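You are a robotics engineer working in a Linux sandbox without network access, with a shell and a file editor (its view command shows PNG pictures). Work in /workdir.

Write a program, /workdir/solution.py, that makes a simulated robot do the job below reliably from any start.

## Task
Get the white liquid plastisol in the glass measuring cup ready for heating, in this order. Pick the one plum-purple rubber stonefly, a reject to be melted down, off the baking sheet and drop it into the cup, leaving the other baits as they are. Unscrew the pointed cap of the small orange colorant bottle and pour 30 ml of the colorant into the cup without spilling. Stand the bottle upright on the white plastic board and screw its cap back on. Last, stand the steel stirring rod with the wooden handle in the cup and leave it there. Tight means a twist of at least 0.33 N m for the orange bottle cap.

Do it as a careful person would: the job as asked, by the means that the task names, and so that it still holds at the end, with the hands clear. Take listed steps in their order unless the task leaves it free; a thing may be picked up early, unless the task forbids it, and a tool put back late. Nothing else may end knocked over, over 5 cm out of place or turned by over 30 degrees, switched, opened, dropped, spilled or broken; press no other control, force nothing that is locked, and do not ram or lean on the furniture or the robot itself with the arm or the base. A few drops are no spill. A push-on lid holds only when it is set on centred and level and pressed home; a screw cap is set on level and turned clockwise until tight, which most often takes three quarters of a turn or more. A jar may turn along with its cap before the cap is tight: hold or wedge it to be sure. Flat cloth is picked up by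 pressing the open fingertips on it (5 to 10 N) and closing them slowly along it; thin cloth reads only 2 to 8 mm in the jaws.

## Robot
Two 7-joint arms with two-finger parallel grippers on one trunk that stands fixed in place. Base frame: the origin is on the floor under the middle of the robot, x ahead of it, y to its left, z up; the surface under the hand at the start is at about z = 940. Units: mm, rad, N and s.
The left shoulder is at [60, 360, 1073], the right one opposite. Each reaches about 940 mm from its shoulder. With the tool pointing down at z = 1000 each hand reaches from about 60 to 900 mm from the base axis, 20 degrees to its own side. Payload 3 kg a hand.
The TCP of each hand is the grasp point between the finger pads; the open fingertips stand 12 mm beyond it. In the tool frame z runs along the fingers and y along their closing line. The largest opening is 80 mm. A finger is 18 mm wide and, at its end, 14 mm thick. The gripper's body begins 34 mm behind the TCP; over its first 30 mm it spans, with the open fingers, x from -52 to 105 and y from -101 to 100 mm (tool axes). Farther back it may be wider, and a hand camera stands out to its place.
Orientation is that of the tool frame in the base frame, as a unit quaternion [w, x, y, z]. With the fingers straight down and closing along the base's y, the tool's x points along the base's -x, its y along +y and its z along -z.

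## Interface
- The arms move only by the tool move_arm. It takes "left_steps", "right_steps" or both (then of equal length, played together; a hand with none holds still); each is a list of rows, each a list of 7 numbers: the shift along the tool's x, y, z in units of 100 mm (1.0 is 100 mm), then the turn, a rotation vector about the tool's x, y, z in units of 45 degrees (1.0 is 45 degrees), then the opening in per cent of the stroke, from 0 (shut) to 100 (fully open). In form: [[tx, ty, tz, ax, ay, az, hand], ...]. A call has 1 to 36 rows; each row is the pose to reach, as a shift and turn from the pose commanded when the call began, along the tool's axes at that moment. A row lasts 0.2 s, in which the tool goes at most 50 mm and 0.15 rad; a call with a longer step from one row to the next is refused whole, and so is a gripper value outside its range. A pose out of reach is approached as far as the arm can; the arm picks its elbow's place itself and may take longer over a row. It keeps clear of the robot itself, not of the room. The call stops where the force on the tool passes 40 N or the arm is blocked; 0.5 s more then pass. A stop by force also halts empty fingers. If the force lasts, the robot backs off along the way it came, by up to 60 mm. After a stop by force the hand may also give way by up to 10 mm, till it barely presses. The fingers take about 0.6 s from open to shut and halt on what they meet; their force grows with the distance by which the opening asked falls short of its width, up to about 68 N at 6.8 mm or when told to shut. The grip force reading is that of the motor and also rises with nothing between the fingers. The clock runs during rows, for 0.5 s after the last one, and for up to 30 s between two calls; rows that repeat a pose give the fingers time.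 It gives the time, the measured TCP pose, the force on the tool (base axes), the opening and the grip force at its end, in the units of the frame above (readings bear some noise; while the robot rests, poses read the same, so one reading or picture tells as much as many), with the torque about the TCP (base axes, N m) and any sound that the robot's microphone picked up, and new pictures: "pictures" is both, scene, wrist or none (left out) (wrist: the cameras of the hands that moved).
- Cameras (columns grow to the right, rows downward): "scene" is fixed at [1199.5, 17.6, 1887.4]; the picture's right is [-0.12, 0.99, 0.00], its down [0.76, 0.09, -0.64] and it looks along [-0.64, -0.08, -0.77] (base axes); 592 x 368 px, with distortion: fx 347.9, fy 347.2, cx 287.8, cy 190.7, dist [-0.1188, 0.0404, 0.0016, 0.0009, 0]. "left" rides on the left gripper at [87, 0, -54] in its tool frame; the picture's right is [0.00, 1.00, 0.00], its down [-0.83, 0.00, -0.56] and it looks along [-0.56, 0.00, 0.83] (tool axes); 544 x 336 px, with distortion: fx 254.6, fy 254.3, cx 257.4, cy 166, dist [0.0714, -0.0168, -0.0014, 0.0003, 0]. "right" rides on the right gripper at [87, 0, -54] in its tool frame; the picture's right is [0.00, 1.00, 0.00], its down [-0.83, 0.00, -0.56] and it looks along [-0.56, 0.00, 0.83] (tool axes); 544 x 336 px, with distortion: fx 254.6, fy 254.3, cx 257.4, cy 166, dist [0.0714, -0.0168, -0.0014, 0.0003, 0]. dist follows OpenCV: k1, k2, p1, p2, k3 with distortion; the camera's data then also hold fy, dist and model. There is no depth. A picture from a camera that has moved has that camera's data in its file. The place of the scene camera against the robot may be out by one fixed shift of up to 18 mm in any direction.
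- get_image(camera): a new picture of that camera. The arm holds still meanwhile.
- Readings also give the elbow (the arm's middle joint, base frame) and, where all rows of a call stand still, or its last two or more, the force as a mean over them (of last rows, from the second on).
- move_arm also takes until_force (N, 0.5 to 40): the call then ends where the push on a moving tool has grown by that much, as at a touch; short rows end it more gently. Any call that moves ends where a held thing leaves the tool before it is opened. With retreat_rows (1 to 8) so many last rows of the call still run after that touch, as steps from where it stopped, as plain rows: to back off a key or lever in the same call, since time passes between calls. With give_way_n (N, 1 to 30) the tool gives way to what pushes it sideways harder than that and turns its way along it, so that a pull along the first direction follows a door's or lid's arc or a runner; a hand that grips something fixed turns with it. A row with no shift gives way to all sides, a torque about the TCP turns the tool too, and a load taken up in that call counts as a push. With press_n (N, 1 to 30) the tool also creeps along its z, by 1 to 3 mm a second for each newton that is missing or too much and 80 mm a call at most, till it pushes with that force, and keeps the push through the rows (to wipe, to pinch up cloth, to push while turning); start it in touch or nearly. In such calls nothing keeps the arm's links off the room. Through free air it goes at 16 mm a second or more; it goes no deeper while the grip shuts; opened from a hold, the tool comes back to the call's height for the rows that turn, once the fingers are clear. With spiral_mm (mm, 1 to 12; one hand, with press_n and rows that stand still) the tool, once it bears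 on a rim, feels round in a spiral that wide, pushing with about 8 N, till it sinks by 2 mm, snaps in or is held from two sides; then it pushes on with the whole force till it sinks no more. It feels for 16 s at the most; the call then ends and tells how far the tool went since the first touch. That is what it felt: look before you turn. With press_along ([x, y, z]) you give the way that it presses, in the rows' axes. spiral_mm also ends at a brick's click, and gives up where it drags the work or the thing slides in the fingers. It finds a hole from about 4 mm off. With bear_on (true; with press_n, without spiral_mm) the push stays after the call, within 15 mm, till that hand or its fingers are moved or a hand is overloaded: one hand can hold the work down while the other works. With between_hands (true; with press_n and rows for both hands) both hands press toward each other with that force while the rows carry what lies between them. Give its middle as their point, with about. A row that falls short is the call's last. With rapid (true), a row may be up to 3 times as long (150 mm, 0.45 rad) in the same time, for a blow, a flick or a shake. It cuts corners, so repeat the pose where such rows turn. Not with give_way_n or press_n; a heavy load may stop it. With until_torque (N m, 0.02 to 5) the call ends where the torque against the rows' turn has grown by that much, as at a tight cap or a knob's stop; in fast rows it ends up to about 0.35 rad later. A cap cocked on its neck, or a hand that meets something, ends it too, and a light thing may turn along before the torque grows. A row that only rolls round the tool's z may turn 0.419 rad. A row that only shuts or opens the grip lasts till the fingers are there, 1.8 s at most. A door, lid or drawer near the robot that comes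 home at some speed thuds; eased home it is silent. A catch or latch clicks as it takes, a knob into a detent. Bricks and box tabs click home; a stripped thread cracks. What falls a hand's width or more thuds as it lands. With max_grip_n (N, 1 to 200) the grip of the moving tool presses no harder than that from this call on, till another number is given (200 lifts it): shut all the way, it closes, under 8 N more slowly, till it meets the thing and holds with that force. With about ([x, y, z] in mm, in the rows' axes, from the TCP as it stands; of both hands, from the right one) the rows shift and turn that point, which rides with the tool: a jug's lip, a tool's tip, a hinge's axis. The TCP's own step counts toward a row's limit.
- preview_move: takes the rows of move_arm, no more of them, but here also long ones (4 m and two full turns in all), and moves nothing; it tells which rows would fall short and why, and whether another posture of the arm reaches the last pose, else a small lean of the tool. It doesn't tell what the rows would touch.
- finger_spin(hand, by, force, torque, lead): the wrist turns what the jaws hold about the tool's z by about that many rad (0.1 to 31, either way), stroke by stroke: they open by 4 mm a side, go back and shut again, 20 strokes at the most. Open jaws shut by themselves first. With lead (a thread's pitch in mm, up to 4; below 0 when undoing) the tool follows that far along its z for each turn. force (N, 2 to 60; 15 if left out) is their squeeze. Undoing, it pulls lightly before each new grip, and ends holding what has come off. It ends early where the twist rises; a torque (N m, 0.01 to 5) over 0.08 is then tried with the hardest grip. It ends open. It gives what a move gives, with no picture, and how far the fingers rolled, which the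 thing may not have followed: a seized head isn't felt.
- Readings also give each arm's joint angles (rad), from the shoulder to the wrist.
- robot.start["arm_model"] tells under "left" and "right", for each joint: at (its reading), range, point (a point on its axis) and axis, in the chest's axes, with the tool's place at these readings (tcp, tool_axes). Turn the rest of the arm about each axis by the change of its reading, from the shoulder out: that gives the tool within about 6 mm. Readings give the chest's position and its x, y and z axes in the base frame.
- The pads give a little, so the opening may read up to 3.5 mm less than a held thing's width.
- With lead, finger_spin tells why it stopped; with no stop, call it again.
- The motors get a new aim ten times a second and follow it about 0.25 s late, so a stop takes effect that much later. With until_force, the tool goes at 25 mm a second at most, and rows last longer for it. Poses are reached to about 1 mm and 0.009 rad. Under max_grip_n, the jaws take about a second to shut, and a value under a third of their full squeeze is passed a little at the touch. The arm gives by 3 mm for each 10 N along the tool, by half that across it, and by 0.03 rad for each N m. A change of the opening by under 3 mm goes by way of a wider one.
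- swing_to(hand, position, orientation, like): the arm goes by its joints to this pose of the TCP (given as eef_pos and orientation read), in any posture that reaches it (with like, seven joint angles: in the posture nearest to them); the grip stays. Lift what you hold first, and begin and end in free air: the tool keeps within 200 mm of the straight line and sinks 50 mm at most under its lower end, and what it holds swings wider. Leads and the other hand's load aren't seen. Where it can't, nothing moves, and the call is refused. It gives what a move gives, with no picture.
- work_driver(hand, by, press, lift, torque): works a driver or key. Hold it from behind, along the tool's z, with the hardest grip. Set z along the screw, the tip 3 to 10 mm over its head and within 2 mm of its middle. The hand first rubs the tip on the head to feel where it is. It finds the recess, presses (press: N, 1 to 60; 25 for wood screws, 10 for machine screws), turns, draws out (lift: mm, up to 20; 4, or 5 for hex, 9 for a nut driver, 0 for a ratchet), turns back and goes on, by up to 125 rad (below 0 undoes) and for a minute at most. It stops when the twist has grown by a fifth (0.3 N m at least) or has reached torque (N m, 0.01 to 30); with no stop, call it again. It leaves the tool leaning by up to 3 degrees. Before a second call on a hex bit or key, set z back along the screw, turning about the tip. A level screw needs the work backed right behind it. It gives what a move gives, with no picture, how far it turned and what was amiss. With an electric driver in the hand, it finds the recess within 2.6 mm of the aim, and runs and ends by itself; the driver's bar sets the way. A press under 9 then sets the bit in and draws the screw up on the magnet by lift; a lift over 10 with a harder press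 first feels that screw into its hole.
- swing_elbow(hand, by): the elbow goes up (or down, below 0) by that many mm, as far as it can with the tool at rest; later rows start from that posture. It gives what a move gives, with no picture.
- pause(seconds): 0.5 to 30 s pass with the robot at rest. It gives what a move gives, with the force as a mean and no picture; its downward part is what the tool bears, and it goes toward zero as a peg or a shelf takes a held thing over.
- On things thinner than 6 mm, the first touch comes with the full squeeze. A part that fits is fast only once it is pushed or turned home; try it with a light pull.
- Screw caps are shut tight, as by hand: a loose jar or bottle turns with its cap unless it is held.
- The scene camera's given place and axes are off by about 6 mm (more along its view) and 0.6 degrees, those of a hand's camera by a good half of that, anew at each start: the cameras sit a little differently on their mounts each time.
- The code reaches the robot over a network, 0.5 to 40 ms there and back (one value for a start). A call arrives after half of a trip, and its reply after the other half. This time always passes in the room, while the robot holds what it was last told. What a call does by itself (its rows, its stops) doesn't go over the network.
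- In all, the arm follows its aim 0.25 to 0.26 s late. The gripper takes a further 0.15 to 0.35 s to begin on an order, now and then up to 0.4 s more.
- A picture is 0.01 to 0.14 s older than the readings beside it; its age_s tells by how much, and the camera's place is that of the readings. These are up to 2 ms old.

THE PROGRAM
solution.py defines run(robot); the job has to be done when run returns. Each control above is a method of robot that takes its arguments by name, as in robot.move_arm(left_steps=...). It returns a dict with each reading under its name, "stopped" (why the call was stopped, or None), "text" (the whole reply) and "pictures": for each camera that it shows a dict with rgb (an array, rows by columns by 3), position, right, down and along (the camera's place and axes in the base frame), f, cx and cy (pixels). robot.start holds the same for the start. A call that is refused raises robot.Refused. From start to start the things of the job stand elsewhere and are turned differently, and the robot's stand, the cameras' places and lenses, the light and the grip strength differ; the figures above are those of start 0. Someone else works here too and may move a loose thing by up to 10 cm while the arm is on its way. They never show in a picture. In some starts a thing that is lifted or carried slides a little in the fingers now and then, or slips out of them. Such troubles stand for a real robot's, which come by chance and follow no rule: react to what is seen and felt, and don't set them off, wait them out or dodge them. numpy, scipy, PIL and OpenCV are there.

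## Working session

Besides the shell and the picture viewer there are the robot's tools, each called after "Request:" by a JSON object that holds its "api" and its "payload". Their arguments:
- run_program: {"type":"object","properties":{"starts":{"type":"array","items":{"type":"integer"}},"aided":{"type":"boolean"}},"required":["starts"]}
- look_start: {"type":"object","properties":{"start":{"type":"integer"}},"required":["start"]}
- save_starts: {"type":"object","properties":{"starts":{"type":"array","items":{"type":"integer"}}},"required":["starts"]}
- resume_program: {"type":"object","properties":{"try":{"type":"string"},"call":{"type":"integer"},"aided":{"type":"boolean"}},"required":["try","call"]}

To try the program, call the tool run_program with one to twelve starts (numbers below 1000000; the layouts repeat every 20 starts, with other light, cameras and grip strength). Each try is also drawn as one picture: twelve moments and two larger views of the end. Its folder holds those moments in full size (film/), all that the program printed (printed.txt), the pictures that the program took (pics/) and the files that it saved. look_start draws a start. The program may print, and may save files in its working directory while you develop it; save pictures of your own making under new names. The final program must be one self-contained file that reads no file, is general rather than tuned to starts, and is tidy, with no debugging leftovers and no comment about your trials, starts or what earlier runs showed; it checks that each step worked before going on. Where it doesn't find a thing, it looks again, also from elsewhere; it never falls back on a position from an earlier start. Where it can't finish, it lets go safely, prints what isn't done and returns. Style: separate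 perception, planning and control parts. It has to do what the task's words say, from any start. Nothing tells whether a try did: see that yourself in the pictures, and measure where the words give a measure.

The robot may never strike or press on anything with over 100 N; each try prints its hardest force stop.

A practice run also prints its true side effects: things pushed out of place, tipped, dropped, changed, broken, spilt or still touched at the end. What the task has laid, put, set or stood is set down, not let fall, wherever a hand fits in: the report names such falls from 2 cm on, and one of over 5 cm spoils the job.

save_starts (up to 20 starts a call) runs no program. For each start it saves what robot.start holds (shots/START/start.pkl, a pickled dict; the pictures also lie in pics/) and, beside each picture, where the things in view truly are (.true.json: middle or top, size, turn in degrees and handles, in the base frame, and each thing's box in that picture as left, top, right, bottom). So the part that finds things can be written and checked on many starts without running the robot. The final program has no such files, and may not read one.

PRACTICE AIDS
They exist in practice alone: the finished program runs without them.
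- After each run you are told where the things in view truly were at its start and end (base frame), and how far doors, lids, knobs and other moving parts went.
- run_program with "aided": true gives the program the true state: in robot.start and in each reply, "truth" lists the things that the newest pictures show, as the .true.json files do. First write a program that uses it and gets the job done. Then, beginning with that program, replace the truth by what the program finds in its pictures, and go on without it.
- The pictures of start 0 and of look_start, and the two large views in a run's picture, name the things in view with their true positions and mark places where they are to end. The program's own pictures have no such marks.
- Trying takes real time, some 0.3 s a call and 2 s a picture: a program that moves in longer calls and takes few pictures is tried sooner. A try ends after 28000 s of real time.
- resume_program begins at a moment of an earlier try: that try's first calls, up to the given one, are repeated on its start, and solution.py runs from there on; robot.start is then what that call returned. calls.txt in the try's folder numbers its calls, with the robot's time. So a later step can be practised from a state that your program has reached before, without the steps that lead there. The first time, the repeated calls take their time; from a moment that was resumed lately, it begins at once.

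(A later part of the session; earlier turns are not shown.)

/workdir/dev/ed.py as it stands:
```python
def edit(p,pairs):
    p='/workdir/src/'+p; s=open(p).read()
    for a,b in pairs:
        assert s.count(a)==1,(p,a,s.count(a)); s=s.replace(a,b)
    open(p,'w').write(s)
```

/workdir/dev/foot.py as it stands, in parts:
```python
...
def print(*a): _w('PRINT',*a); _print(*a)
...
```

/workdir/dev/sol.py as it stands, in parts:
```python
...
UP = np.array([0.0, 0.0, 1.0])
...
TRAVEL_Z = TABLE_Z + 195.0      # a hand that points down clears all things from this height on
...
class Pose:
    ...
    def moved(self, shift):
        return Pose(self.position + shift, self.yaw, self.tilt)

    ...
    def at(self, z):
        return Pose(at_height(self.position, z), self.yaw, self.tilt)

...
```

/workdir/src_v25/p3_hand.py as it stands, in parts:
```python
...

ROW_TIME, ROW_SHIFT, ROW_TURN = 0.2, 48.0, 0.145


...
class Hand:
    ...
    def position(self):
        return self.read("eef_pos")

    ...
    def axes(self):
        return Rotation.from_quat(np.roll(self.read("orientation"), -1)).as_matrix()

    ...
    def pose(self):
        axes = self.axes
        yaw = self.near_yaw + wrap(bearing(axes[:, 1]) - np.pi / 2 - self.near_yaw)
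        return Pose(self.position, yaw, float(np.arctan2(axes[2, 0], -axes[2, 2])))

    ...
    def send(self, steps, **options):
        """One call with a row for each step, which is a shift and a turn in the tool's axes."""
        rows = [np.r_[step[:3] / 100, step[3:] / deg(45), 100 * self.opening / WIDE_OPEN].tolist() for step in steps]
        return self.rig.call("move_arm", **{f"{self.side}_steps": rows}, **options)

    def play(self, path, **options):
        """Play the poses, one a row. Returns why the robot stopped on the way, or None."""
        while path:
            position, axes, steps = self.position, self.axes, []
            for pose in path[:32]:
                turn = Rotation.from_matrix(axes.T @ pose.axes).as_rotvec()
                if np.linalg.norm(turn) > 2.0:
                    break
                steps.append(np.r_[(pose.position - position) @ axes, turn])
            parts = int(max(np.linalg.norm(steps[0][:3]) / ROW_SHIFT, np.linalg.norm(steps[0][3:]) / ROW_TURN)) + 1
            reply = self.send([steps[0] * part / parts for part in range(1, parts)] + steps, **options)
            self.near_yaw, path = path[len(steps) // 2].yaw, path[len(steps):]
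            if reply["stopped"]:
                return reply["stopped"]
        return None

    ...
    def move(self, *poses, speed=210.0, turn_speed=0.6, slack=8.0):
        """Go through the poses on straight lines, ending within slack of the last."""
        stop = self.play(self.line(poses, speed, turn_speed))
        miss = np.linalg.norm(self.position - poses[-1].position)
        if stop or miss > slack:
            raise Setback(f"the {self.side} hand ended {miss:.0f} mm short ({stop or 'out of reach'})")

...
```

Request:
{"api": "run_program", "payload": {"starts": [200,203,204,205,207,209,210,213,215,216,217,219], "aided": false}}

```text
start 200: the program ran to its end; ended at 564 s after 186 calls; force stops 0; side effects: none; picture: runs/025_start200/film.png
truly, at the start (base frame, mm): plum stonefly middle [739.0, 183.0, 947.0], turned 37.0 degrees; measuring cup middle [469.0, -47.0, 998.0], turned -126.0 degrees; orange colorant bottle middle [546.0, 64.0, 1003.0], turned 126.0 degrees; white board top [778.0, -297.0, 950.0], turned -45.0 degrees; stirring rod middle [374.0, 105.0, 948.0], turned 45.0 degrees; orange bottle cap middle [546.0, 64.0, 1080.0], turned 126.0 degrees
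truly, at the end (base frame, mm): measuring cup middle [469.0, -47.0, 998.0], turned -126.0 degrees; orange colorant bottle middle [738.0, -252.0, 1014.0], turned 151.0 degrees; white board top [778.0, -297.0, 950.0], turned -45.0 degrees; stirring rod middle [424.0, -72.0, 1035.0], turned 13.0 degrees; orange bottle cap middle [738.0, -252.0, 1091.0], turned 0.0 degrees; black stonefly middle [675.0, 321.0, 947.0], turned 10.0 degrees; black stonefly middle [695.0, 357.0, 947.0], turned 5.0 degrees; brown stonefly middle [737.0, 324.0, 947.0], turned 125.0 degrees
truly, parts that move: hook drawer slides from 0 (shut) to 300 (open) mm: 0 at the start, 0 to 0 on the way, 0 at the end; tool drawer slides from 0 (shut) to 300 (open) mm: 0 at the start, 0 to 0 on the way, 0 at the end
The level in the cup has risen by 26.5 ml.
Trying again: the cap has not gone on straight and tight.
Trying again: the cap has not come off.
Done.

start 203: the program ran to its end; ended at 361 s after 161 calls; force stops 0; side effects: none; picture: runs/025_start203/film.png
truly, at the start (base frame, mm): plum stonefly middle [739.0, 183.0, 947.0], turned 37.0 degrees; measuring cup middle [546.0, 2.0, 998.0], turned 131.0 degrees; orange colorant bottle middle [440.0, -65.0, 1003.0], turned 45.0 degrees; white board top [778.0, -297.0, 950.0], turned -45.0 degrees; stirring rod middle [408.0, 120.0, 948.0], turned -88.0 degrees; orange bottle cap middle [440.0, -65.0, 1080.0], turned 45.0 degrees; black stonefly middle [675.0, 321.0, 947.0], turned 10.0 degrees; tub lid middle [738.0, 55.0, 999.0], turned -45.0 degrees; black stonefly middle [695.0, 358.0, 947.0], turned 5.0 degrees
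truly, at the end (base frame, mm): measuring cup middle [546.0, 2.0, 998.0], turned 131.0 degrees; orange colorant bottle middle [685.0, -300.0, 1014.0], turned 77.0 degrees; white board top [778.0, -297.0, 950.0], turned -45.0 degrees; stirring rod middle [517.0, -12.0, 1035.0], turned 61.0 degrees; orange bottle cap middle [685.0, -300.0, 1091.0], turned 178.0 degrees; black stonefly middle [675.0, 321.0, 947.0], turned 10.0 degrees; black stonefly middle [695.0, 358.0, 947.0], turned 5.0 degrees; brown stonefly middle [737.0, 324.0, 947.0], turned 125.0 degrees
truly, parts that move: hook drawer slides from 0 (shut) to 300 (open) mm: 0 at the start, 0 to 0 on the way, 0 at the end; tool drawer slides from 0 (shut) to 300 (open) mm: 0 at the start, 0 to 0 on the way, 0 at the end
The level in the cup has risen by 27.1 ml.
Done.

start 204: the program ran to its end; ended at 402 s after 171 calls; force stops 0; side effects: none; picture: runs/025_start204/film.png
truly, at the start (base frame, mm): plum stonefly middle [739.0, 183.0, 947.0], turned 37.0 degrees; measuring cup middle [451.0, 84.0, 998.0], turned 44.0 degrees; orange colorant bottle middle [424.0, -59.0, 1003.0], turned -112.0 degrees; white board top [778.0, -297.0, 950.0], turned -45.0 degrees; stirring rod middle [414.0, 210.0, 948.0], turned 48.0 degrees; orange bottle cap middle [424.0, -59.0, 1080.0], turned -112.0 degrees; black stonefly middle [675.0, 321.0, 947.0], turned 10.0 degrees; black stonefly middle [695.0, 358.0, 947.0], turned 5.0 degrees; plastic board middle [778.0, -297.0, 945.0], turned -45.0 degrees; tub lid middle [738.0, 55.0, 999.0], turned -45.0 degrees; brown stonefly middle [737.0, 324.0, 947.0], turned 125.0 degrees
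truly, at the end (base frame, mm): measuring cup middle [451.0, 84.0, 998.0], turned 44.0 degrees; orange colorant bottle middle [686.0, -253.0, 1014.0], turned -88.0 degrees; white board top [778.0, -297.0, 950.0], turned -45.0 degrees; stirring rod middle [451.0, 68.0, 1035.0], turned 64.0 degrees; orange bottle cap middle [686.0, -253.0, 1091.0], turned -7.0 degrees; black stonefly middle [675.0, 321.0, 947.0], turned 10.0 degrees; black stonefly middle [695.0, 358.0, 947.0], turned 5.0 degrees; brown stonefly middle [737.0, 324.0, 947.0], turned 125.0 degrees
truly, parts that move: hook drawer slides from 0 (shut) to 300 (open) mm: 0 at the start, 0 to 0 on the way, 0 at the end; tool drawer slides from 0 (shut) to 300 (open) mm: 0 at the start, 0 to 0 on the way, 0 at the end
The level in the cup has risen by 31.6 ml.
Done.

start 205: the program ran to its end; ended at 369 s after 152 calls; force stops 0; side effects: none; picture: runs/025_start205/film.png
truly, at the start (base frame, mm): plum stonefly middle [704.0, 218.0, 947.0], turned 37.0 degrees; measuring cup middle [431.0, 69.0, 998.0], turned 1.0 degrees; orange colorant bottle middle [566.0, 5.0, 1003.0], turned -43.0 degrees; white board top [742.0, -262.0, 950.0], turned -45.0 degrees; stirring rod middle [339.0, 141.0, 948.0], turned 45.0 degrees; orange bottle cap middle [566.0, 5.0, 1080.0], turned -43.0 degrees; black stonefly middle [640.0, 356.0, 947.0], turned 10.0 degrees; tub lid middle [703.0, 90.0, 999.0], turned -45.0 degrees; black stonefly middle [659.0, 393.0, 947.0], turned 5.0 degrees; brown stonefly middle [701.0, 359.0, 947.0], turned 125.0 degrees; plastic board middle [742.0, -262.0, 945.0], turned -45.0 degrees; plastisol puck middle [703.0, 90.0, 967.0], turned -45.0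 degrees; bait tub middle [703.0, 90.0, 974.0], turned -45.0 degrees; brown stonefly middle [725.0, 324.0, 947.0], turned 105.0 degrees
truly, at the end (base frame, mm): measuring cup middle [431.0, 69.0, 998.0], turned 1.0 degrees; orange colorant bottle middle [678.0, -238.0, 1014.0], turned -21.0 degrees; white board top [742.0, -262.0, 950.0], turned -45.0 degrees; stirring rod middle [433.0, 40.0, 1035.0], turned 59.0 degrees; orange bottle cap middle [678.0, -238.0, 1091.0], turned 74.0 degrees; black stonefly middle [640.0, 356.0, 947.0], turned 10.0 degrees; brown stonefly middle [725.0, 324.0, 947.0], turned 105.0 degrees; plastic board middle [742.0, -262.0, 945.0], turned -45.0 degrees
truly, parts that move: hook drawer slides from 0 (shut) to 300 (open) mm: 0 at the start, 0 to 0 on the way, 0 at the end; tool drawer slides from 0 (shut) to 300 (open) mm: 0 at the start, 0 to 0 on the way, 0 at the end
The level in the cup has risen by 28.7 ml.
Done.

start 207: the program ran to its end; ended at 352 s after 170 calls; force stops 0; side effects: none; picture: runs/025_start207/film.png
truly, at the start (base frame, mm): plum stonefly middle [739.0, 253.0, 947.0], turned 37.0 degrees; measuring cup middle [482.0, 97.0, 998.0], turned 109.0 degrees; orange colorant bottle middle [590.0, -69.0, 1003.0], turned -119.0 degrees; white board top [778.0, -226.0, 950.0], turned -45.0 degrees; stirring rod middle [374.0, 176.0, 948.0], turned 45.0 degrees; orange bottle cap middle [590.0, -69.0, 1080.0], turned -119.0 degrees
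truly, at the end (base frame, mm): measuring cup middle [482.0, 97.0, 998.0], turned 109.0 degrees; orange colorant bottle middle [725.0, -217.0, 1014.0], turned -99.0 degrees; white board top [778.0, -226.0, 950.0], turned -45.0 degrees; stirring rod middle [461.0, 86.0, 1035.0], turned 63.0 degrees; orange bottle cap middle [725.0, -217.0, 1091.0], turned -8.0 degrees; black stonefly middle [675.0, 392.0, 947.0], turned 10.0 degrees; black stonefly middle [695.0, 428.0, 947.0], turned 5.0 degrees; brown stonefly middle [737.0, 394.0, 947.0], turned 125.0 degrees; brown stonefly middle [761.0, 359.0, 947.0], turned 105.0 degrees
truly, parts that move: tool drawer slides from 0 (shut) to 300 (open) mm: 0 at the start, 0 to 0 on the way, 0 at the end; hook drawer slides from 0 (shut) to 300 (open) mm: 0 at the start, 0 to 0 on the way, 0 at the end
The level in the cup has risen by 29.8 ml.
Done.

start 209: the program ran to its end; ended at 364 s after 169 calls; force stops 0; side effects: none; picture: runs/025_start209/film.png
truly, at the start (base frame, mm): plum stonefly middle [704.0, 289.0, 947.0], turned 37.0 degrees; measuring cup middle [420.0, 97.0, 998.0], turned -63.0 degrees; orange colorant bottle middle [537.0, -25.0, 1003.0], turned 39.0 degrees; white board top [742.0, -191.0, 950.0], turned -45.0 degrees; stirring rod middle [339.0, 211.0, 948.0], turned 45.0 degrees; orange bottle cap middle [537.0, -25.0, 1080.0], turned 39.0 degrees; plastic board middle [742.0, -191.0, 945.0], turned -45.0 degrees; tub lid middle [703.0, 161.0, 999.0], turned -45.0 degrees
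truly, at the end (base frame, mm): measuring cup middle [420.0, 97.0, 998.0], turned -63.0 degrees; orange colorant bottle middle [700.0, -194.0, 1014.0], turned 49.0 degrees; white board top [742.0, -191.0, 950.0], turned -45.0 degrees; stirring rod middle [412.0, 49.0, 1035.0], turned 59.0 degrees; orange bottle cap middle [700.0, -194.0, 1091.0], turned 150.0 degrees; brown stonefly middle [701.0, 430.0, 947.0], turned 125.0 degrees; tub lid middle [703.0, 161.0, 999.0], turned -45.0 degrees; brown stonefly middle [725.0, 394.0, 947.0], turned 105.0 degrees; plastisol puck middle [703.0, 161.0, 967.0], turned -45.0 degrees; bait tub middle [703.0, 161.0, 974.0], turned -45.0 degrees
truly, parts that move: tool drawer slides from 0 (shut) to 300 (open) mm: 0 at the start, 0 to 0 on the way, 0 at the end; hook drawer slides from 0 (shut) to 300 (open) mm: 0 at the start, 0 to 0 on the way, 0 at the end
The level in the cup has risen by 29.3 ml.
Done.

start 210: the program ran to its end; ended at 419 s after 185 calls; force stops 0; side effects: none; picture: runs/025_start210/film.png
truly, at the start (base frame, mm): plum stonefly middle [739.0, 183.0, 947.0], turned 37.0 degrees; measuring cup middle [408.0, 7.0, 998.0], turned 34.0 degrees; orange colorant bottle middle [553.0, -162.0, 1003.0], turned -160.0 degrees; white board top [778.0, -297.0, 950.0], turned -45.0 degrees; stirring rod middle [374.0, 105.0, 948.0], turned 45.0 degrees; orange bottle cap middle [553.0, -162.0, 1080.0], turned -160.0 degrees
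truly, at the end (base frame, mm): measuring cup middle [408.0, 7.0, 998.0], turned 34.0 degrees; orange colorant bottle middle [689.0, -254.0, 1014.0], turned -136.0 degrees; white board top [778.0, -297.0, 950.0], turned -45.0 degrees; stirring rod middle [405.0, -10.0, 1035.0], turned 50.0 degrees; orange bottle cap middle [689.0, -254.0, 1091.0], turned -35.0 degrees
truly, parts that move: hook drawer slides from 0 (shut) to 300 (open) mm: 0 at the start, 0 to 0 on the way, 0 at the end; tool drawer slides from 0 (shut) to 300 (open) mm: 0 at the start, 0 to 0 on the way, 0 at the end
The level in the cup has risen by 29.3 ml.
Done.

start 213: the program ran to its end; ended at 385 s after 160 calls; force stops 0; side effects: none; picture: runs/025_start213/film.png
truly, at the start (base frame, mm): plum stonefly middle [739.0, 253.0, 947.0], turned 37.0 degrees; measuring cup middle [399.0, 54.0, 998.0], turned -126.0 degrees; orange colorant bottle middle [523.0, 19.0, 1003.0], turned 48.0 degrees; white board top [778.0, -226.0, 950.0], turned -45.0 degrees; stirring rod middle [499.0, 148.0, 948.0], turned 132.0 degrees; orange bottle cap middle [523.0, 19.0, 1080.0], turned 48.0 degrees; black stonefly middle [675.0, 392.0, 947.0], turned 10.0 degrees; black stonefly middle [695.0, 428.0, 947.0], turned 5.0 degrees; tub lid middle [738.0, 126.0, 999.0], turned -45.0 degrees; brown stonefly middle [737.0, 394.0, 947.0], turned 125.0 degrees; brown stonefly middle [761.0, 359.0, 947.0], turned 105.0 degrees; plastisol puck middle [738.0, 126.0, 967.0], turned -45.0 degrees; bait tub middle [738.0, 126.0, 974.0], turned -45.0 degrees; baking sheet middle [788.0, 231.0, 952.0], turned -43.0 degrees
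truly, at the end (base frame, mm): measuring cup middle [399.0, 54.0, 998.0], turned -126.0 degrees; orange colorant bottle middle [687.0, -183.0, 1014.0], turned 73.0 degrees; white board top [778.0, -226.0, 950.0], turned -45.0 degrees; stirring rod middle [355.0, 25.0, 1035.0], turned 16.0 degrees; orange bottle cap middle [687.0, -183.0, 1091.0], turned 178.0 degrees; black stonefly middle [675.0, 392.0, 947.0], turned 10.0 degrees; black stonefly middle [695.0, 428.0, 947.0], turned 5.0 degrees; brown stonefly middle [737.0, 394.0, 947.0], turned 125.0 degrees; brown stonefly middle [761.0, 359.0, 947.0], turned 105.0 degrees
truly, parts that move: tool drawer slides from 0 (shut) to 300 (open) mm: 0 at the start, 0 to 0 on the way, 0 at the end; hook drawer slides from 0 (shut) to 300 (open) mm: 0 at the start, 0 to 0 on the way, 0 at the end
The level in the cup has risen by 28.6 ml.
Done.

start 215: the program ran to its end; ended at 403 s after 174 calls; force stops 0; side effects: none; picture: runs/025_start215/film.png
truly, at the start (base frame, mm): plum stonefly middle [739.0, 253.0, 947.0], turned 37.0 degrees; measuring cup middle [488.0, 82.0, 998.0], turned -122.0 degrees; orange colorant bottle middle [555.0, -50.0, 1003.0], turned 60.0 degrees; white board top [778.0, -226.0, 950.0], turned -45.0 degrees; stirring rod middle [346.0, 139.0, 948.0], turned -124.0 degrees; orange bottle cap middle [555.0, -50.0, 1080.0], turned 60.0 degrees; plastic board middle [778.0, -226.0, 945.0], turned -45.0 degrees
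truly, at the end (base frame, mm): measuring cup middle [488.0, 82.0, 998.0], turned -121.0 degrees; orange colorant bottle middle [738.0, -217.0, 1014.0], turned -14.0 degrees; white board top [778.0, -226.0, 950.0], turned -45.0 degrees; stirring rod middle [447.0, 48.0, 1035.0], turned 22.0 degrees; orange bottle cap middle [738.0, -217.0, 1091.0], turned 93.0 degrees
truly, parts that move: tool drawer slides from 0 (shut) to 300 (open) mm: 0 at the start, 0 to 0 on the way, 0 at the end; hook drawer slides from 0 (shut) to 300 (open) mm: 0 at the start, 0 to 0 on the way, 0 at the end
The level in the cup has risen by 33.1 ml.
Done.

start 216: the program ran to its end; ended at 352 s after 149 calls; force stops 0; side effects: none; picture: runs/025_start216/film.png
truly, at the start (base frame, mm): plum stonefly middle [704.0, 218.0, 947.0], turned 37.0 degrees; measuring cup middle [432.0, 41.0, 998.0], turned -121.0 degrees; orange colorant bottle middle [548.0, -40.0, 1003.0], turned 8.0 degrees; white board top [743.0, -261.0, 950.0], turned -45.0 degrees; stirring rod middle [338.0, 141.0, 948.0], turned 45.0 degrees; orange bottle cap middle [548.0, -40.0, 1080.0], turned 8.0 degrees; tub lid middle [703.0, 91.0, 999.0], turned -45.0 degrees; plastisol puck middle [703.0, 91.0, 967.0], turned -45.0 degrees; bait tub middle [703.0, 91.0, 974.0], turned -45.0 degrees; black stonefly middle [640.0, 357.0, 947.0], turned 10.0 degrees; brown stonefly middle [725.0, 324.0, 947.0], turned 105.0 degrees; black stonefly middle [659.0, 393.0, 947.0], turned 5.0 degrees; baking sheet middle [752.0, 195.0, 952.0], turned -43.0 degrees; brown stonefly middle [701.0, 359.0, 947.0], turned 125.0 degrees
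truly, at the end (base frame, mm): measuring cup middle [432.0, 41.0, 998.0], turned -121.0 degrees; orange colorant bottle middle [677.0, -240.0, 1014.0], turned 25.0 degrees; white board top [743.0, -261.0, 950.0], turned -45.0 degrees; stirring rod middle [389.0, 15.0, 1035.0], turned 18.0 degrees; orange bottle cap middle [677.0, -240.0, 1091.0], turned 125.0 degrees; black stonefly middle [640.0, 357.0, 947.0], turned 10.0 degrees; black stonefly middle [659.0, 393.0, 947.0], turned 5.0 degrees; brown stonefly middle [701.0, 359.0, 947.0], turned 125.0 degrees; brown stonefly middle [725.0, 324.0, 947.0], turned 105.0 degrees; plastic board middle [743.0, -261.0, 945.0], turned -45.0 degrees
truly, parts that move: hook drawer slides from 0 (shut) to 300 (open) mm: 0 at the start, 0 to 0 on the way, 0 at the end; tool drawer slides from 0 (shut) to 300 (open) mm: 0 at the start, 0 to 0 on the way, 0 at the end
The level in the cup has risen by 30.3 ml.
Done.

start 217: the program crashed; ended at 82 s after 53 calls; force stops 0; side effects: none; picture: runs/025_start217/film.png
truly, at the start (base frame, mm): plum stonefly middle [704.0, 218.0, 947.0], turned 37.0 degrees; measuring cup middle [415.0, -13.0, 998.0], turned -78.0 degrees; orange colorant bottle middle [589.0, 26.0, 1003.0], turned -52.0 degrees; white board top [743.0, -261.0, 950.0], turned -45.0 degrees; stirring rod middle [338.0, 141.0, 948.0], turned 45.0 degrees; orange bottle cap middle [589.0, 26.0, 1080.0], turned -52.0 degrees; tub lid middle [703.0, 91.0, 999.0], turned -45.0 degrees; plastic board middle [743.0, -261.0, 945.0], turned -45.0 degrees
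truly, at the end (base frame, mm): measuring cup middle [415.0, -13.0, 998.0], turned -78.0 degrees; orange colorant bottle middle [589.0, 26.0, 1003.0], turned -52.0 degrees; white board top [743.0, -261.0, 950.0], turned -45.0 degrees; stirring rod middle [338.0, 141.0, 948.0], turned 45.0 degrees; plastic board middle [743.0, -261.0, 945.0], turned -45.0 degrees; orange bottle cap middle [589.0, 26.0, 1080.0], turned -52.0 degrees; brown stonefly middle [701.0, 359.0, 947.0], turned 125.0 degrees; tub lid middle [703.0, 91.0, 999.0], turned -45.0 degrees; brown stonefly middle [725.0, 324.0, 947.0], turned 105.0 degrees; plastisol puck middle [703.0, 91.0, 967.0], turned -45.0 degrees; bait tub middle [703.0, 91.0, 974.0], turned -45.0 degrees; olive grub middle [839.0, 32.0, 949.0], turned -43.0 degrees
truly, parts that move: hook drawer slides from 0 (shut) to 300 (open) mm: 0 at the start, 0 to 0 on the way, 0 at the end; tool drawer slides from 0 (shut) to 300 (open) mm: 0 at the start, 0 to 0 on the way, 0 at the end
Traceback (most recent call last):
  File "solution.py", line 1620, in run
    step()
    ~~~~^^
  File "solution.py", line 1286, in open_bottle
    persist(self.hand_bottle_over)
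    ~~~~~~~^^^^^^^^^^^^^^^^^^^^^^^
  File "solution.py", line 1106, in persist
    return step()
  File "solution.py", line 1301, in hand_bottle_over
    self.take_bottle_by_cap()
    ~~~~~~~~~~~~~~~~~~~~~~~^^
  File "solution.py", line 1327, in take_bottle_by_cap
    hand.move(hover.at(max(hand.position[2], TRAVEL_Z)), hover)
    ~~~~~~~~~^^^^^^^^^^^^^^^^^^^^^^^^^^^^^^^^^^^^^^^^^^^^^^^^^^
  File "solution.py", line 990, in move
    stop = self.play(self.line(poses, speed, turn_speed))
  File "solution.py", line 971, in play
    parts = int(max(np.linalg.norm(steps[0][:3]) / ROW_SHIFT, np.linalg.norm(steps[0][3:]) / ROW_TURN)) + 1
                                   ~~~~~^^^
IndexError: list index out of range

start 219: the program ran to its end; ended at 405 s after 182 calls; force stops 0; side effects: none; picture: runs/025_start219/film.png
truly, at the start (base frame, mm): plum stonefly middle [704.0, 218.0, 947.0], turned 37.0 degrees; measuring cup middle [418.0, 5.0, 998.0], turned 82.0 degrees; orange colorant bottle middle [558.0, -97.0, 1003.0], turned -94.0 degrees; white board top [742.0, -262.0, 950.0], turned -45.0 degrees; stirring rod middle [440.0, 170.0, 948.0], turned 128.0 degrees; orange bottle cap middle [558.0, -97.0, 1080.0], turned -94.0 degrees; tub lid middle [703.0, 90.0, 999.0], turned -45.0 degrees
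truly, at the end (base frame, mm): measuring cup middle [418.0, 5.0, 998.0], turned 82.0 degrees; orange colorant bottle middle [677.0, -243.0, 1014.0], turned -73.0 degrees; white board top [742.0, -262.0, 950.0], turned -45.0 degrees; stirring rod middle [399.0, -1.0, 1035.0], turned 45.0 degrees; orange bottle cap middle [677.0, -243.0, 1091.0], turned 17.0 degrees; plastic board middle [742.0, -262.0, 945.0], turned -45.0 degrees
truly, parts that move: hook drawer slides from 0 (shut) to 300 (open) mm: 0 at the start, 0 to 0 on the way, 0 at the end; tool drawer slides from 0 (shut) to 300 (open) mm: 0 at the start, 0 to 0 on the way, 0 at the end
The level in the cup has risen by 28.7 ml.
Done.
```

```bash
cd /workdir; sed -n '108,160p' runs/025_start200/calls.txt | tr '\n' ';'; echo; tail -5 runs/025_start217/calls.txt; ls runs/025_start200/pics | grep png | tr '\n' ' '; ls runs/025_start200/film
```

```text
108 223.9 s move_arm;109 224.8 s move_arm;110 225.7 s move_arm;111 226.6 s move_arm;112 229.0 s move_arm;113 229.9 s move_arm;114 230.8 s move_arm;115 231.8 s move_arm;116 233.0 s move_arm;117 243.5 s move_arm;118 244.7 s move_arm;119 245.8 s move_arm;120 246.7 s move_arm;121 301.1 s finger_spin;122 302.2 s move_arm;123 305.1 s move_arm;124 367.9 s finger_spin;125 369.0 s move_arm;126 370.7 s move_arm;127 370.7 s get_image;128 374.6 s move_arm;129 375.7 s move_arm;130 376.6 s move_arm;131 410.4 s finger_spin;132 411.7 s move_arm;133 414.9 s move_arm;134 416.2 s move_arm;135 417.1 s move_arm;136 418.1 s move_arm;137 419.0 s move_arm;138 421.1 s move_arm;139 422.1 s move_arm;140 423.0 s move_arm;141 423.9 s move_arm;142 425.4 s move_arm;143 435.3 s move_arm;144 436.5 s move_arm;145 437.9 s move_arm;146 438.9 s move_arm;147 476.0 s finger_spin;148 477.1 s move_arm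;149 478.4 s move_arm;150 480.0 s move_arm;151 482.8 s swing_to;152 484.0 s move_arm;153 485.4 s move_arm;154 486.6 s move_arm;155 489.4 s move_arm;156 492.3 s move_arm;157 495.7 s swing_to;158 499.6 s move_arm;159 499.6 s get_image;160 501.8 s move_arm;
49 75.0 s get_image
50 79.5 s move_arm
51 80.4 s move_arm
52 81.1 s move_arm
53 81.8 s move_arm
000_left.png 000_right.png 000_scene.png 003_right.png 006_right.png 008_right.png 011_right.png 016_left.png 018_left.png 021_left.png 023_left.png 026_left.png 031_left.png 039_left.png 043_left.png 047_left.png 053_left.png 060_right.png 063_right.png 067_right.png 098_left.png 105_left.png 110_right.png 111_left.png 114_right.png 120_left.png 129_left.png 155_left.png 190_right.png 193_right.png 195_right.png 198_left.png 200_left.png 209_left.png 219_left.png 00_0s.png
01_20s.png
02_42s.png
03_66s.png
04_86s.png
05_106s.png
06_126s.png
07_185s.png
08_221s.png
09_410s.png
10_502s.png
11_564s.png
```

View /workdir/runs/025_start200/film.png

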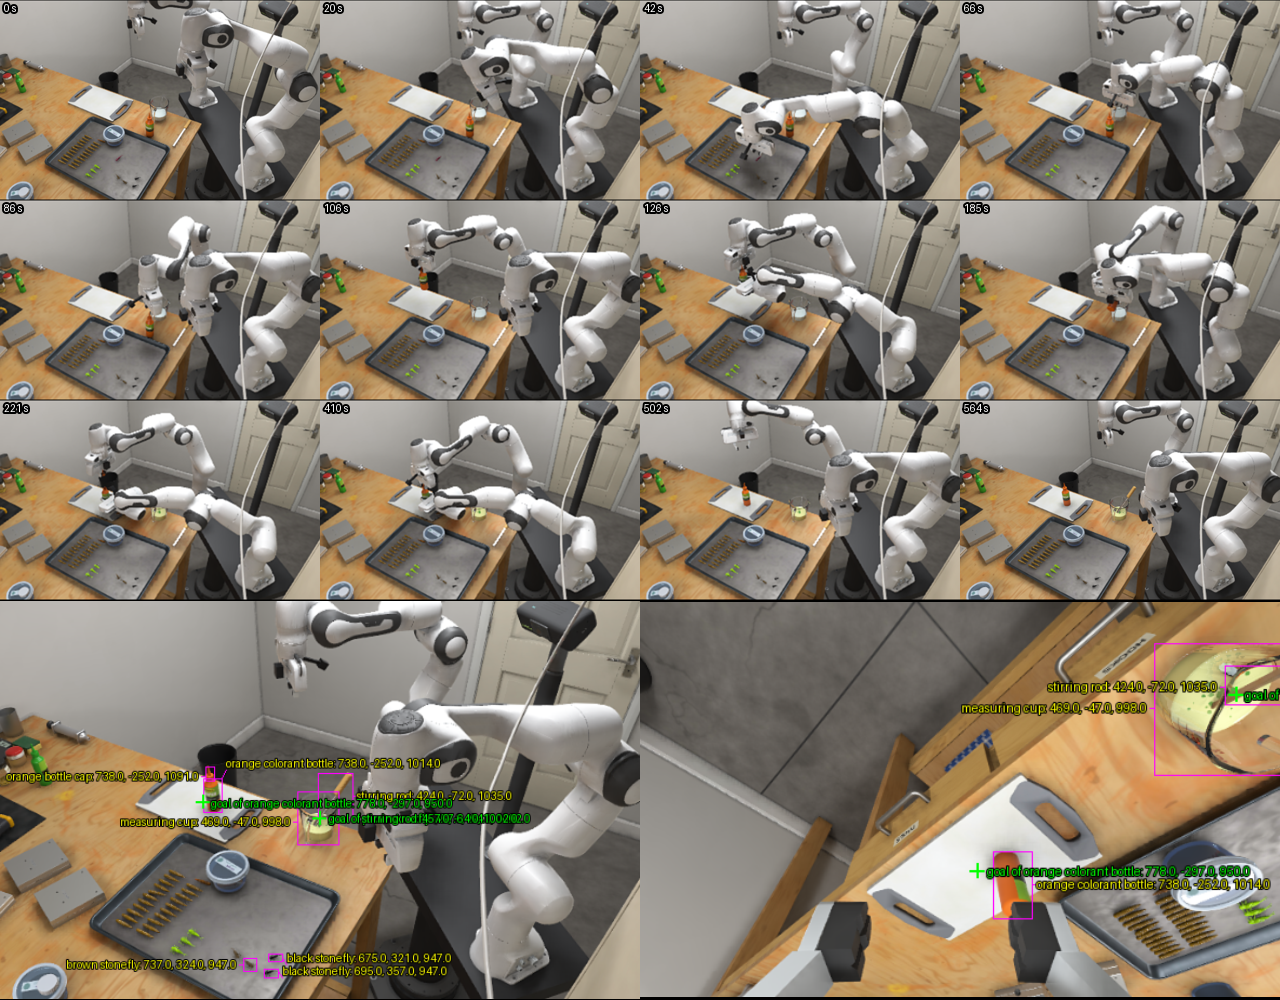

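```bash
cd /workdir; cp solution.py dev/clean_v25.py; sed -n '96,108p' runs/025_start200/calls.txt | tr '\n' ';'; python3 - <<'E'
import sys; sys.path.insert(0,'dev')
from ed import edit
edit('p3_hand.py',[('''            for pose in path[:32]:
                turn = Rotation.from_matrix(axes.T @ pose.axes).as_rotvec()
                if np.linalg.norm(turn) > 2.0:
''','''            for pose in path:
                turn = Rotation.from_matrix(axes.T @ pose.axes).as_rotvec()
                if steps and np.linalg.norm(turn) > 2.0:
'''),
('''            reply = self.send([steps[0] * part / parts for part in range(1, parts)] + steps, **options)
''','''            lead_in = [steps[0] * part / parts for part in range(1, parts)]
            steps = steps[:MOST_ROWS - len(lead_in)]
            reply = self.send(lead_in + steps, **options)
'''),
('ROW_TIME, ROW_SHIFT, ROW_TURN = 0.2, 48.0, 0.145\n','ROW_TIME, ROW_SHIFT, ROW_TURN, MOST_ROWS = 0.2, 48.0, 0.145, 36\n')])
edit('p4_job.py',[('''            hand.move(hover.at(max(hand.position[2], TRAVEL_Z)), hover)
''','''            hand.move(hover.moved(25 * UP), hover)
''')])
E
cat > solution.py <<'E'
import numpy as np
from PIL import Image
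def show(r):
    print({k:r[k] for k in r if k.startswith('right_') or k in('left_eef_pos','left_finger_gap','left_contact_force','clock')})
    print([l for l in r['text'].split('\n') if not l.startswith(('left_','right_','chest'))])
    for t in r.get('truth',[]):
        if 'bottle' in t['name']: print(t)
def run(robot):
    show(robot.start)
    show(robot.get_image(camera='left'))
    show(robot.get_image(camera='right'))
    show(robot.finger_spin(hand='right',by=14.0,force=25.0,torque=0.5,lead=3.0))
    show(robot.get_image(camera='left'))
E
```

```text
96 203.8 s move_arm;97 203.8 s get_image;98 207.1 s move_arm;99 209.7 s move_arm;100 210.9 s move_arm;101 212.0 s move_arm;102 213.6 s pause;103 214.9 s move_arm;104 216.1 s move_arm;105 216.1 s get_image;106 221.4 s move_arm;107 222.5 s move_arm;108 223.9 s move_arm;
```

Request:
{"api": "resume_program", "payload": {"try": "025_start200", "call": 120, "aided": true}}

```text
start 200: the program ran to its end; ended at 326 s after 4 calls; force stops 0; side effects: dropper orange is still touched; picture: runs/026_start200/film.png
truly, at the start (base frame, mm): plum stonefly middle [739.0, 183.0, 947.0], turned 37.0 degrees; measuring cup middle [469.0, -47.0, 998.0], turned -126.0 degrees; orange colorant bottle middle [546.0, 64.0, 1003.0], turned 126.0 degrees; white board top [778.0, -297.0, 950.0], turned -45.0 degrees; stirring rod middle [374.0, 105.0, 948.0], turned 45.0 degrees; orange bottle cap middle [546.0, 64.0, 1080.0], turned 126.0 degrees
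truly, at the end (base frame, mm): measuring cup middle [469.0, -47.0, 998.0], turned -126.0 degrees; orange colorant bottle middle [738.0, -250.0, 1014.0], turned 153.0 degrees; white board top [778.0, -297.0, 950.0], turned -45.0 degrees; stirring rod middle [374.0, 105.0, 948.0], turned 45.0 degrees; orange bottle cap middle [738.0, -250.0, 1091.0], turned -99.0 degrees; plastic board middle [778.0, -297.0, 945.0], turned -45.0 degrees; olive grub middle [874.0, -4.0, 949.0], turned -43.0 degrees; olive grub middle [888.0, 10.0, 949.0], turned -44.0 degrees; tub lid middle [738.0, 55.0, 999.0], turned -45.0 degrees; plastisol puck middle [738.0, 55.0, 967.0], turned -45.0 degrees; bait tub middle [738.0, 55.0, 974.0], turned -45.0 degrees; amber grub middle [807.0, 46.0, 949.0]; olive grub middle [903.0, 23.0, 949.0], turned -43.0 degrees; olive grub middle [832.0, 60.0, 949.0], turned -43.0 degrees; olive grub middle [917.0, 37.0, 949.0], turned -45.0 degrees; olive grub middle [846.0, 73.0, 949.0], turned -43.0 degrees
truly, parts that move: hook drawer slides from 0 (shut) to 300 (open) mm: 0 at the start, 0 to 0 on the way, 0 at the end; tool drawer slides from 0 (shut) to 300 (open) mm: 0 at the start, 0 to 0 on the way, 0 at the end
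': [0.0, 1.2, 0.1], 'right_moment': [-0.02, 0.0, 0.0], 'right_finger_gap': 29.7, 'right_gripper_force': 0.3, 'right_joint angles': [-0.037, 0.452, 0.244, 1.421, -0.12, 1.293, -2.159], 'right_elbow': [270.3, -347.6, 1322.2]}
['clock: 265.7', "right joints allow a turn about the tool's z of: [4.363, -1.571]"]
{'name': 'orange colorant bottle', 'centre': [738.0, -251.0, 1014.0], 'size': [44.0, 44.0, 126.0], 'yaw': 153.0, 'tilt': 1, 'foot_top_z': [951.0, 1078.0]}
{'name': 'orange bottle cap', 'centre': [738.0, -252.0, 1094.0], 'size': [24.0, 24.0, 43.0], 'yaw': 162.0, 'tilt': 1, 'foot_top_z': [1072.0, 1116.0]}
{}
['taken']
{'name': 'orange colorant bottle', 'centre': [738.0, -251.0, 1014.0], 'size': [44.0, 44.0, 126.0], 'yaw': 153.0, 'tilt': 1, 'foot_top_z': [951.0, 1078.0]}
{'name': 'orange bottle cap', 'centre': [738.0, -252.0, 1094.0], 'size': [24.0, 24.0, 43.0], 'yaw': 162.0, 'tilt': 1, 'foot_top_z': [1072.0, 1116.0]}
{}
['taken']
{'name': 'orange colorant bottle', 'centre': [738.0, -251.0, 1014.0], 'size': [44.0, 44.0, 126.0], 'yaw': 153.0, 'tilt': 1, 'foot_top_z': [951.0, 1078.0]}
{'name': 'orange bottle cap', 'centre': [738.0, -252.0, 1094.0], 'size': [24.0, 24.0, 43.0], 'yaw': 162.0, 'tilt': 1, 'foot_top_z': [1072.0, 1116.0]}
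{'clock': 326.3, 'left_eef_pos': [738.7, -250.4, 1006.7], 'left_contact_force': [0.8, -0.5, -0.2], 'left_finger_gap': 42.6, 'right_eef_pos': [740.0, -249.9, 1116.0], 'right_orientation': [-0.01, -0.486, 0.874, 0.003], 'right_contact_force': [0.0, 0.1, 2.0], 'right_moment': [0.05, 0.08, 0.04], 'right_finger_gap': 79.7, 'right_gripper_force': 0.2, 'right_joint angles': [0.079, 0.456, 0.11, 1.319, -0.049, 1.391, -0.829], 'right_elbow': [273.0, -330.9, 1321.8]}
['clock: 326.3', 'stopped: the force on the tool changed by as much as was asked; the commanded pose is now the measured one', 'fingers rolled: 4.52', 'strokes: 3']
{'name': 'orange colorant bottle', 'centre': [738.0, -250.0, 1014.0], 'size': [44.0, 44.0, 126.0], 'yaw': 153.0, 'tilt': 0, 'foot_top_z': [951.0, 1077.0]}
{'name': 'orange bottle cap', 'centre': [738.0, -250.0, 1091.0], 'size': [24.0, 24.0, 43.0], 'yaw': -99.0, 'tilt': 0, 'foot_top_z': [1069.0, 1113.0]}
{}
['taken']
{'name': 'orange colorant bottle', 'centre': [738.0, -250.0, 1014.0], 'size': [44.0, 44.0, 126.0], 'yaw': 153.0, 'tilt': 0, 'foot_top_z': [951.0, 1077.0]}
{'name': 'orange bottle cap', 'centre': [738.0, -250.0, 1091.0], 'size': [24.0, 24.0, 43.0], 'yaw': -99.0, 'tilt': 0, 'foot_top_z': [1069.0, 1113.0]}
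```

```bash
cd /workdir; cat runs/026_start200/printed.txt | head -3 | cut -c1-900; ls runs/026_start200/film runs/026_start200/pics; for r in runs/02[34]_*; do echo -n "$(basename $r) "; grep -h "spin (" $r/log.txt | awk '{printf "%s ",$8}'; grep -h "finger_spin" $r/log.txt | grep -o "strokes: [0-9]*" | tr '\n' ' '; grep -h "pic right" $r/log.txt | tail -1 | grep -o "\(bottle\|cap\) \[[^]]*\] y[-0-9]*" | sed 's/.* y//' | tr '\n' ' ' | awk '{print ($2-$1+720)%360}'; done
```

```text
{'clock': 265.7, 'left_eef_pos': [738.4, -251.1, 1007.2], 'left_contact_force': [-1.4, -0.3, -0.3], 'left_finger_gap': 42.6, 'right_eef_pos': [739.1, -256.7, 1083.5], 'right_orientation': [0.007, 0.928, -0.373, -0.002], 'right_contact_force': [0.0, 1.2, 0.1], 'right_moment': [-0.02, 0.0, 0.0], 'right_finger_gap': 29.7, 'right_gripper_force': 0.3, 'right_joint angles': [-0.037, 0.452, 0.244, 1.421, -0.12, 1.293, -2.159], 'right_elbow': [270.3, -347.6, 1322.2]}
['clock: 265.7', "right joints allow a turn about the tool's z of: [4.363, -1.571]"]
{'name': 'orange colorant bottle', 'centre': [738.0, -251.0, 1014.0], 'size': [44.0, 44.0, 126.0], 'yaw': 153.0, 'tilt': 1, 'foot_top_z': [951.0, 1078.0]}
runs/026_start200/film:
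00_0s.png
01_20s.png
02_36s.png
03_55s.png
04_73s.png
05_85s.png
06_106s.png
07_119s.png
08_184s.png
09_219s.png
10_244s.png
11_326s.png

runs/026_start200/pics:
149_left.json
149_left.png
150_right.json
150_right.png
153_left.json
153_left.png
023_start120 -7.679 4.52 strokes: 3 strokes: 5 117
023_start123 -6.807 3.456 strokes: 3 strokes: 6 102
023_start124 -7.854 4.625 strokes: 4 strokes: 4 107
024_start141 -4.712 4.625 strokes: 3 strokes: 4 284
024_start142 -7.679 4.171 strokes: 3 strokes: 5 81
024_start143 -6.807 3.962 strokes: 3 strokes: 4 105
024_start145 -7.679 4.782 strokes: 3 strokes: 5 93
024_start146 -7.679 4.625 strokes: 3 strokes: 4 86
024_start147 -7.679 4.817 strokes: 3 strokes: 4 97
024_start148 -6.999 4.8 strokes: 3 strokes: 4 48
024_start151 -7.679 4.171 strokes: 3 strokes: 5 110
024_start152 -5.061 4.433 strokes: 3 strokes: 5 284
024_start154 -4.887 4.171 strokes: 3 strokes: 5 283
024_start158 -7.854 5.568 strokes: 4 strokes: 6 85
024_start159 -7.679 4.817 strokes: 3 strokes: 4 52
```

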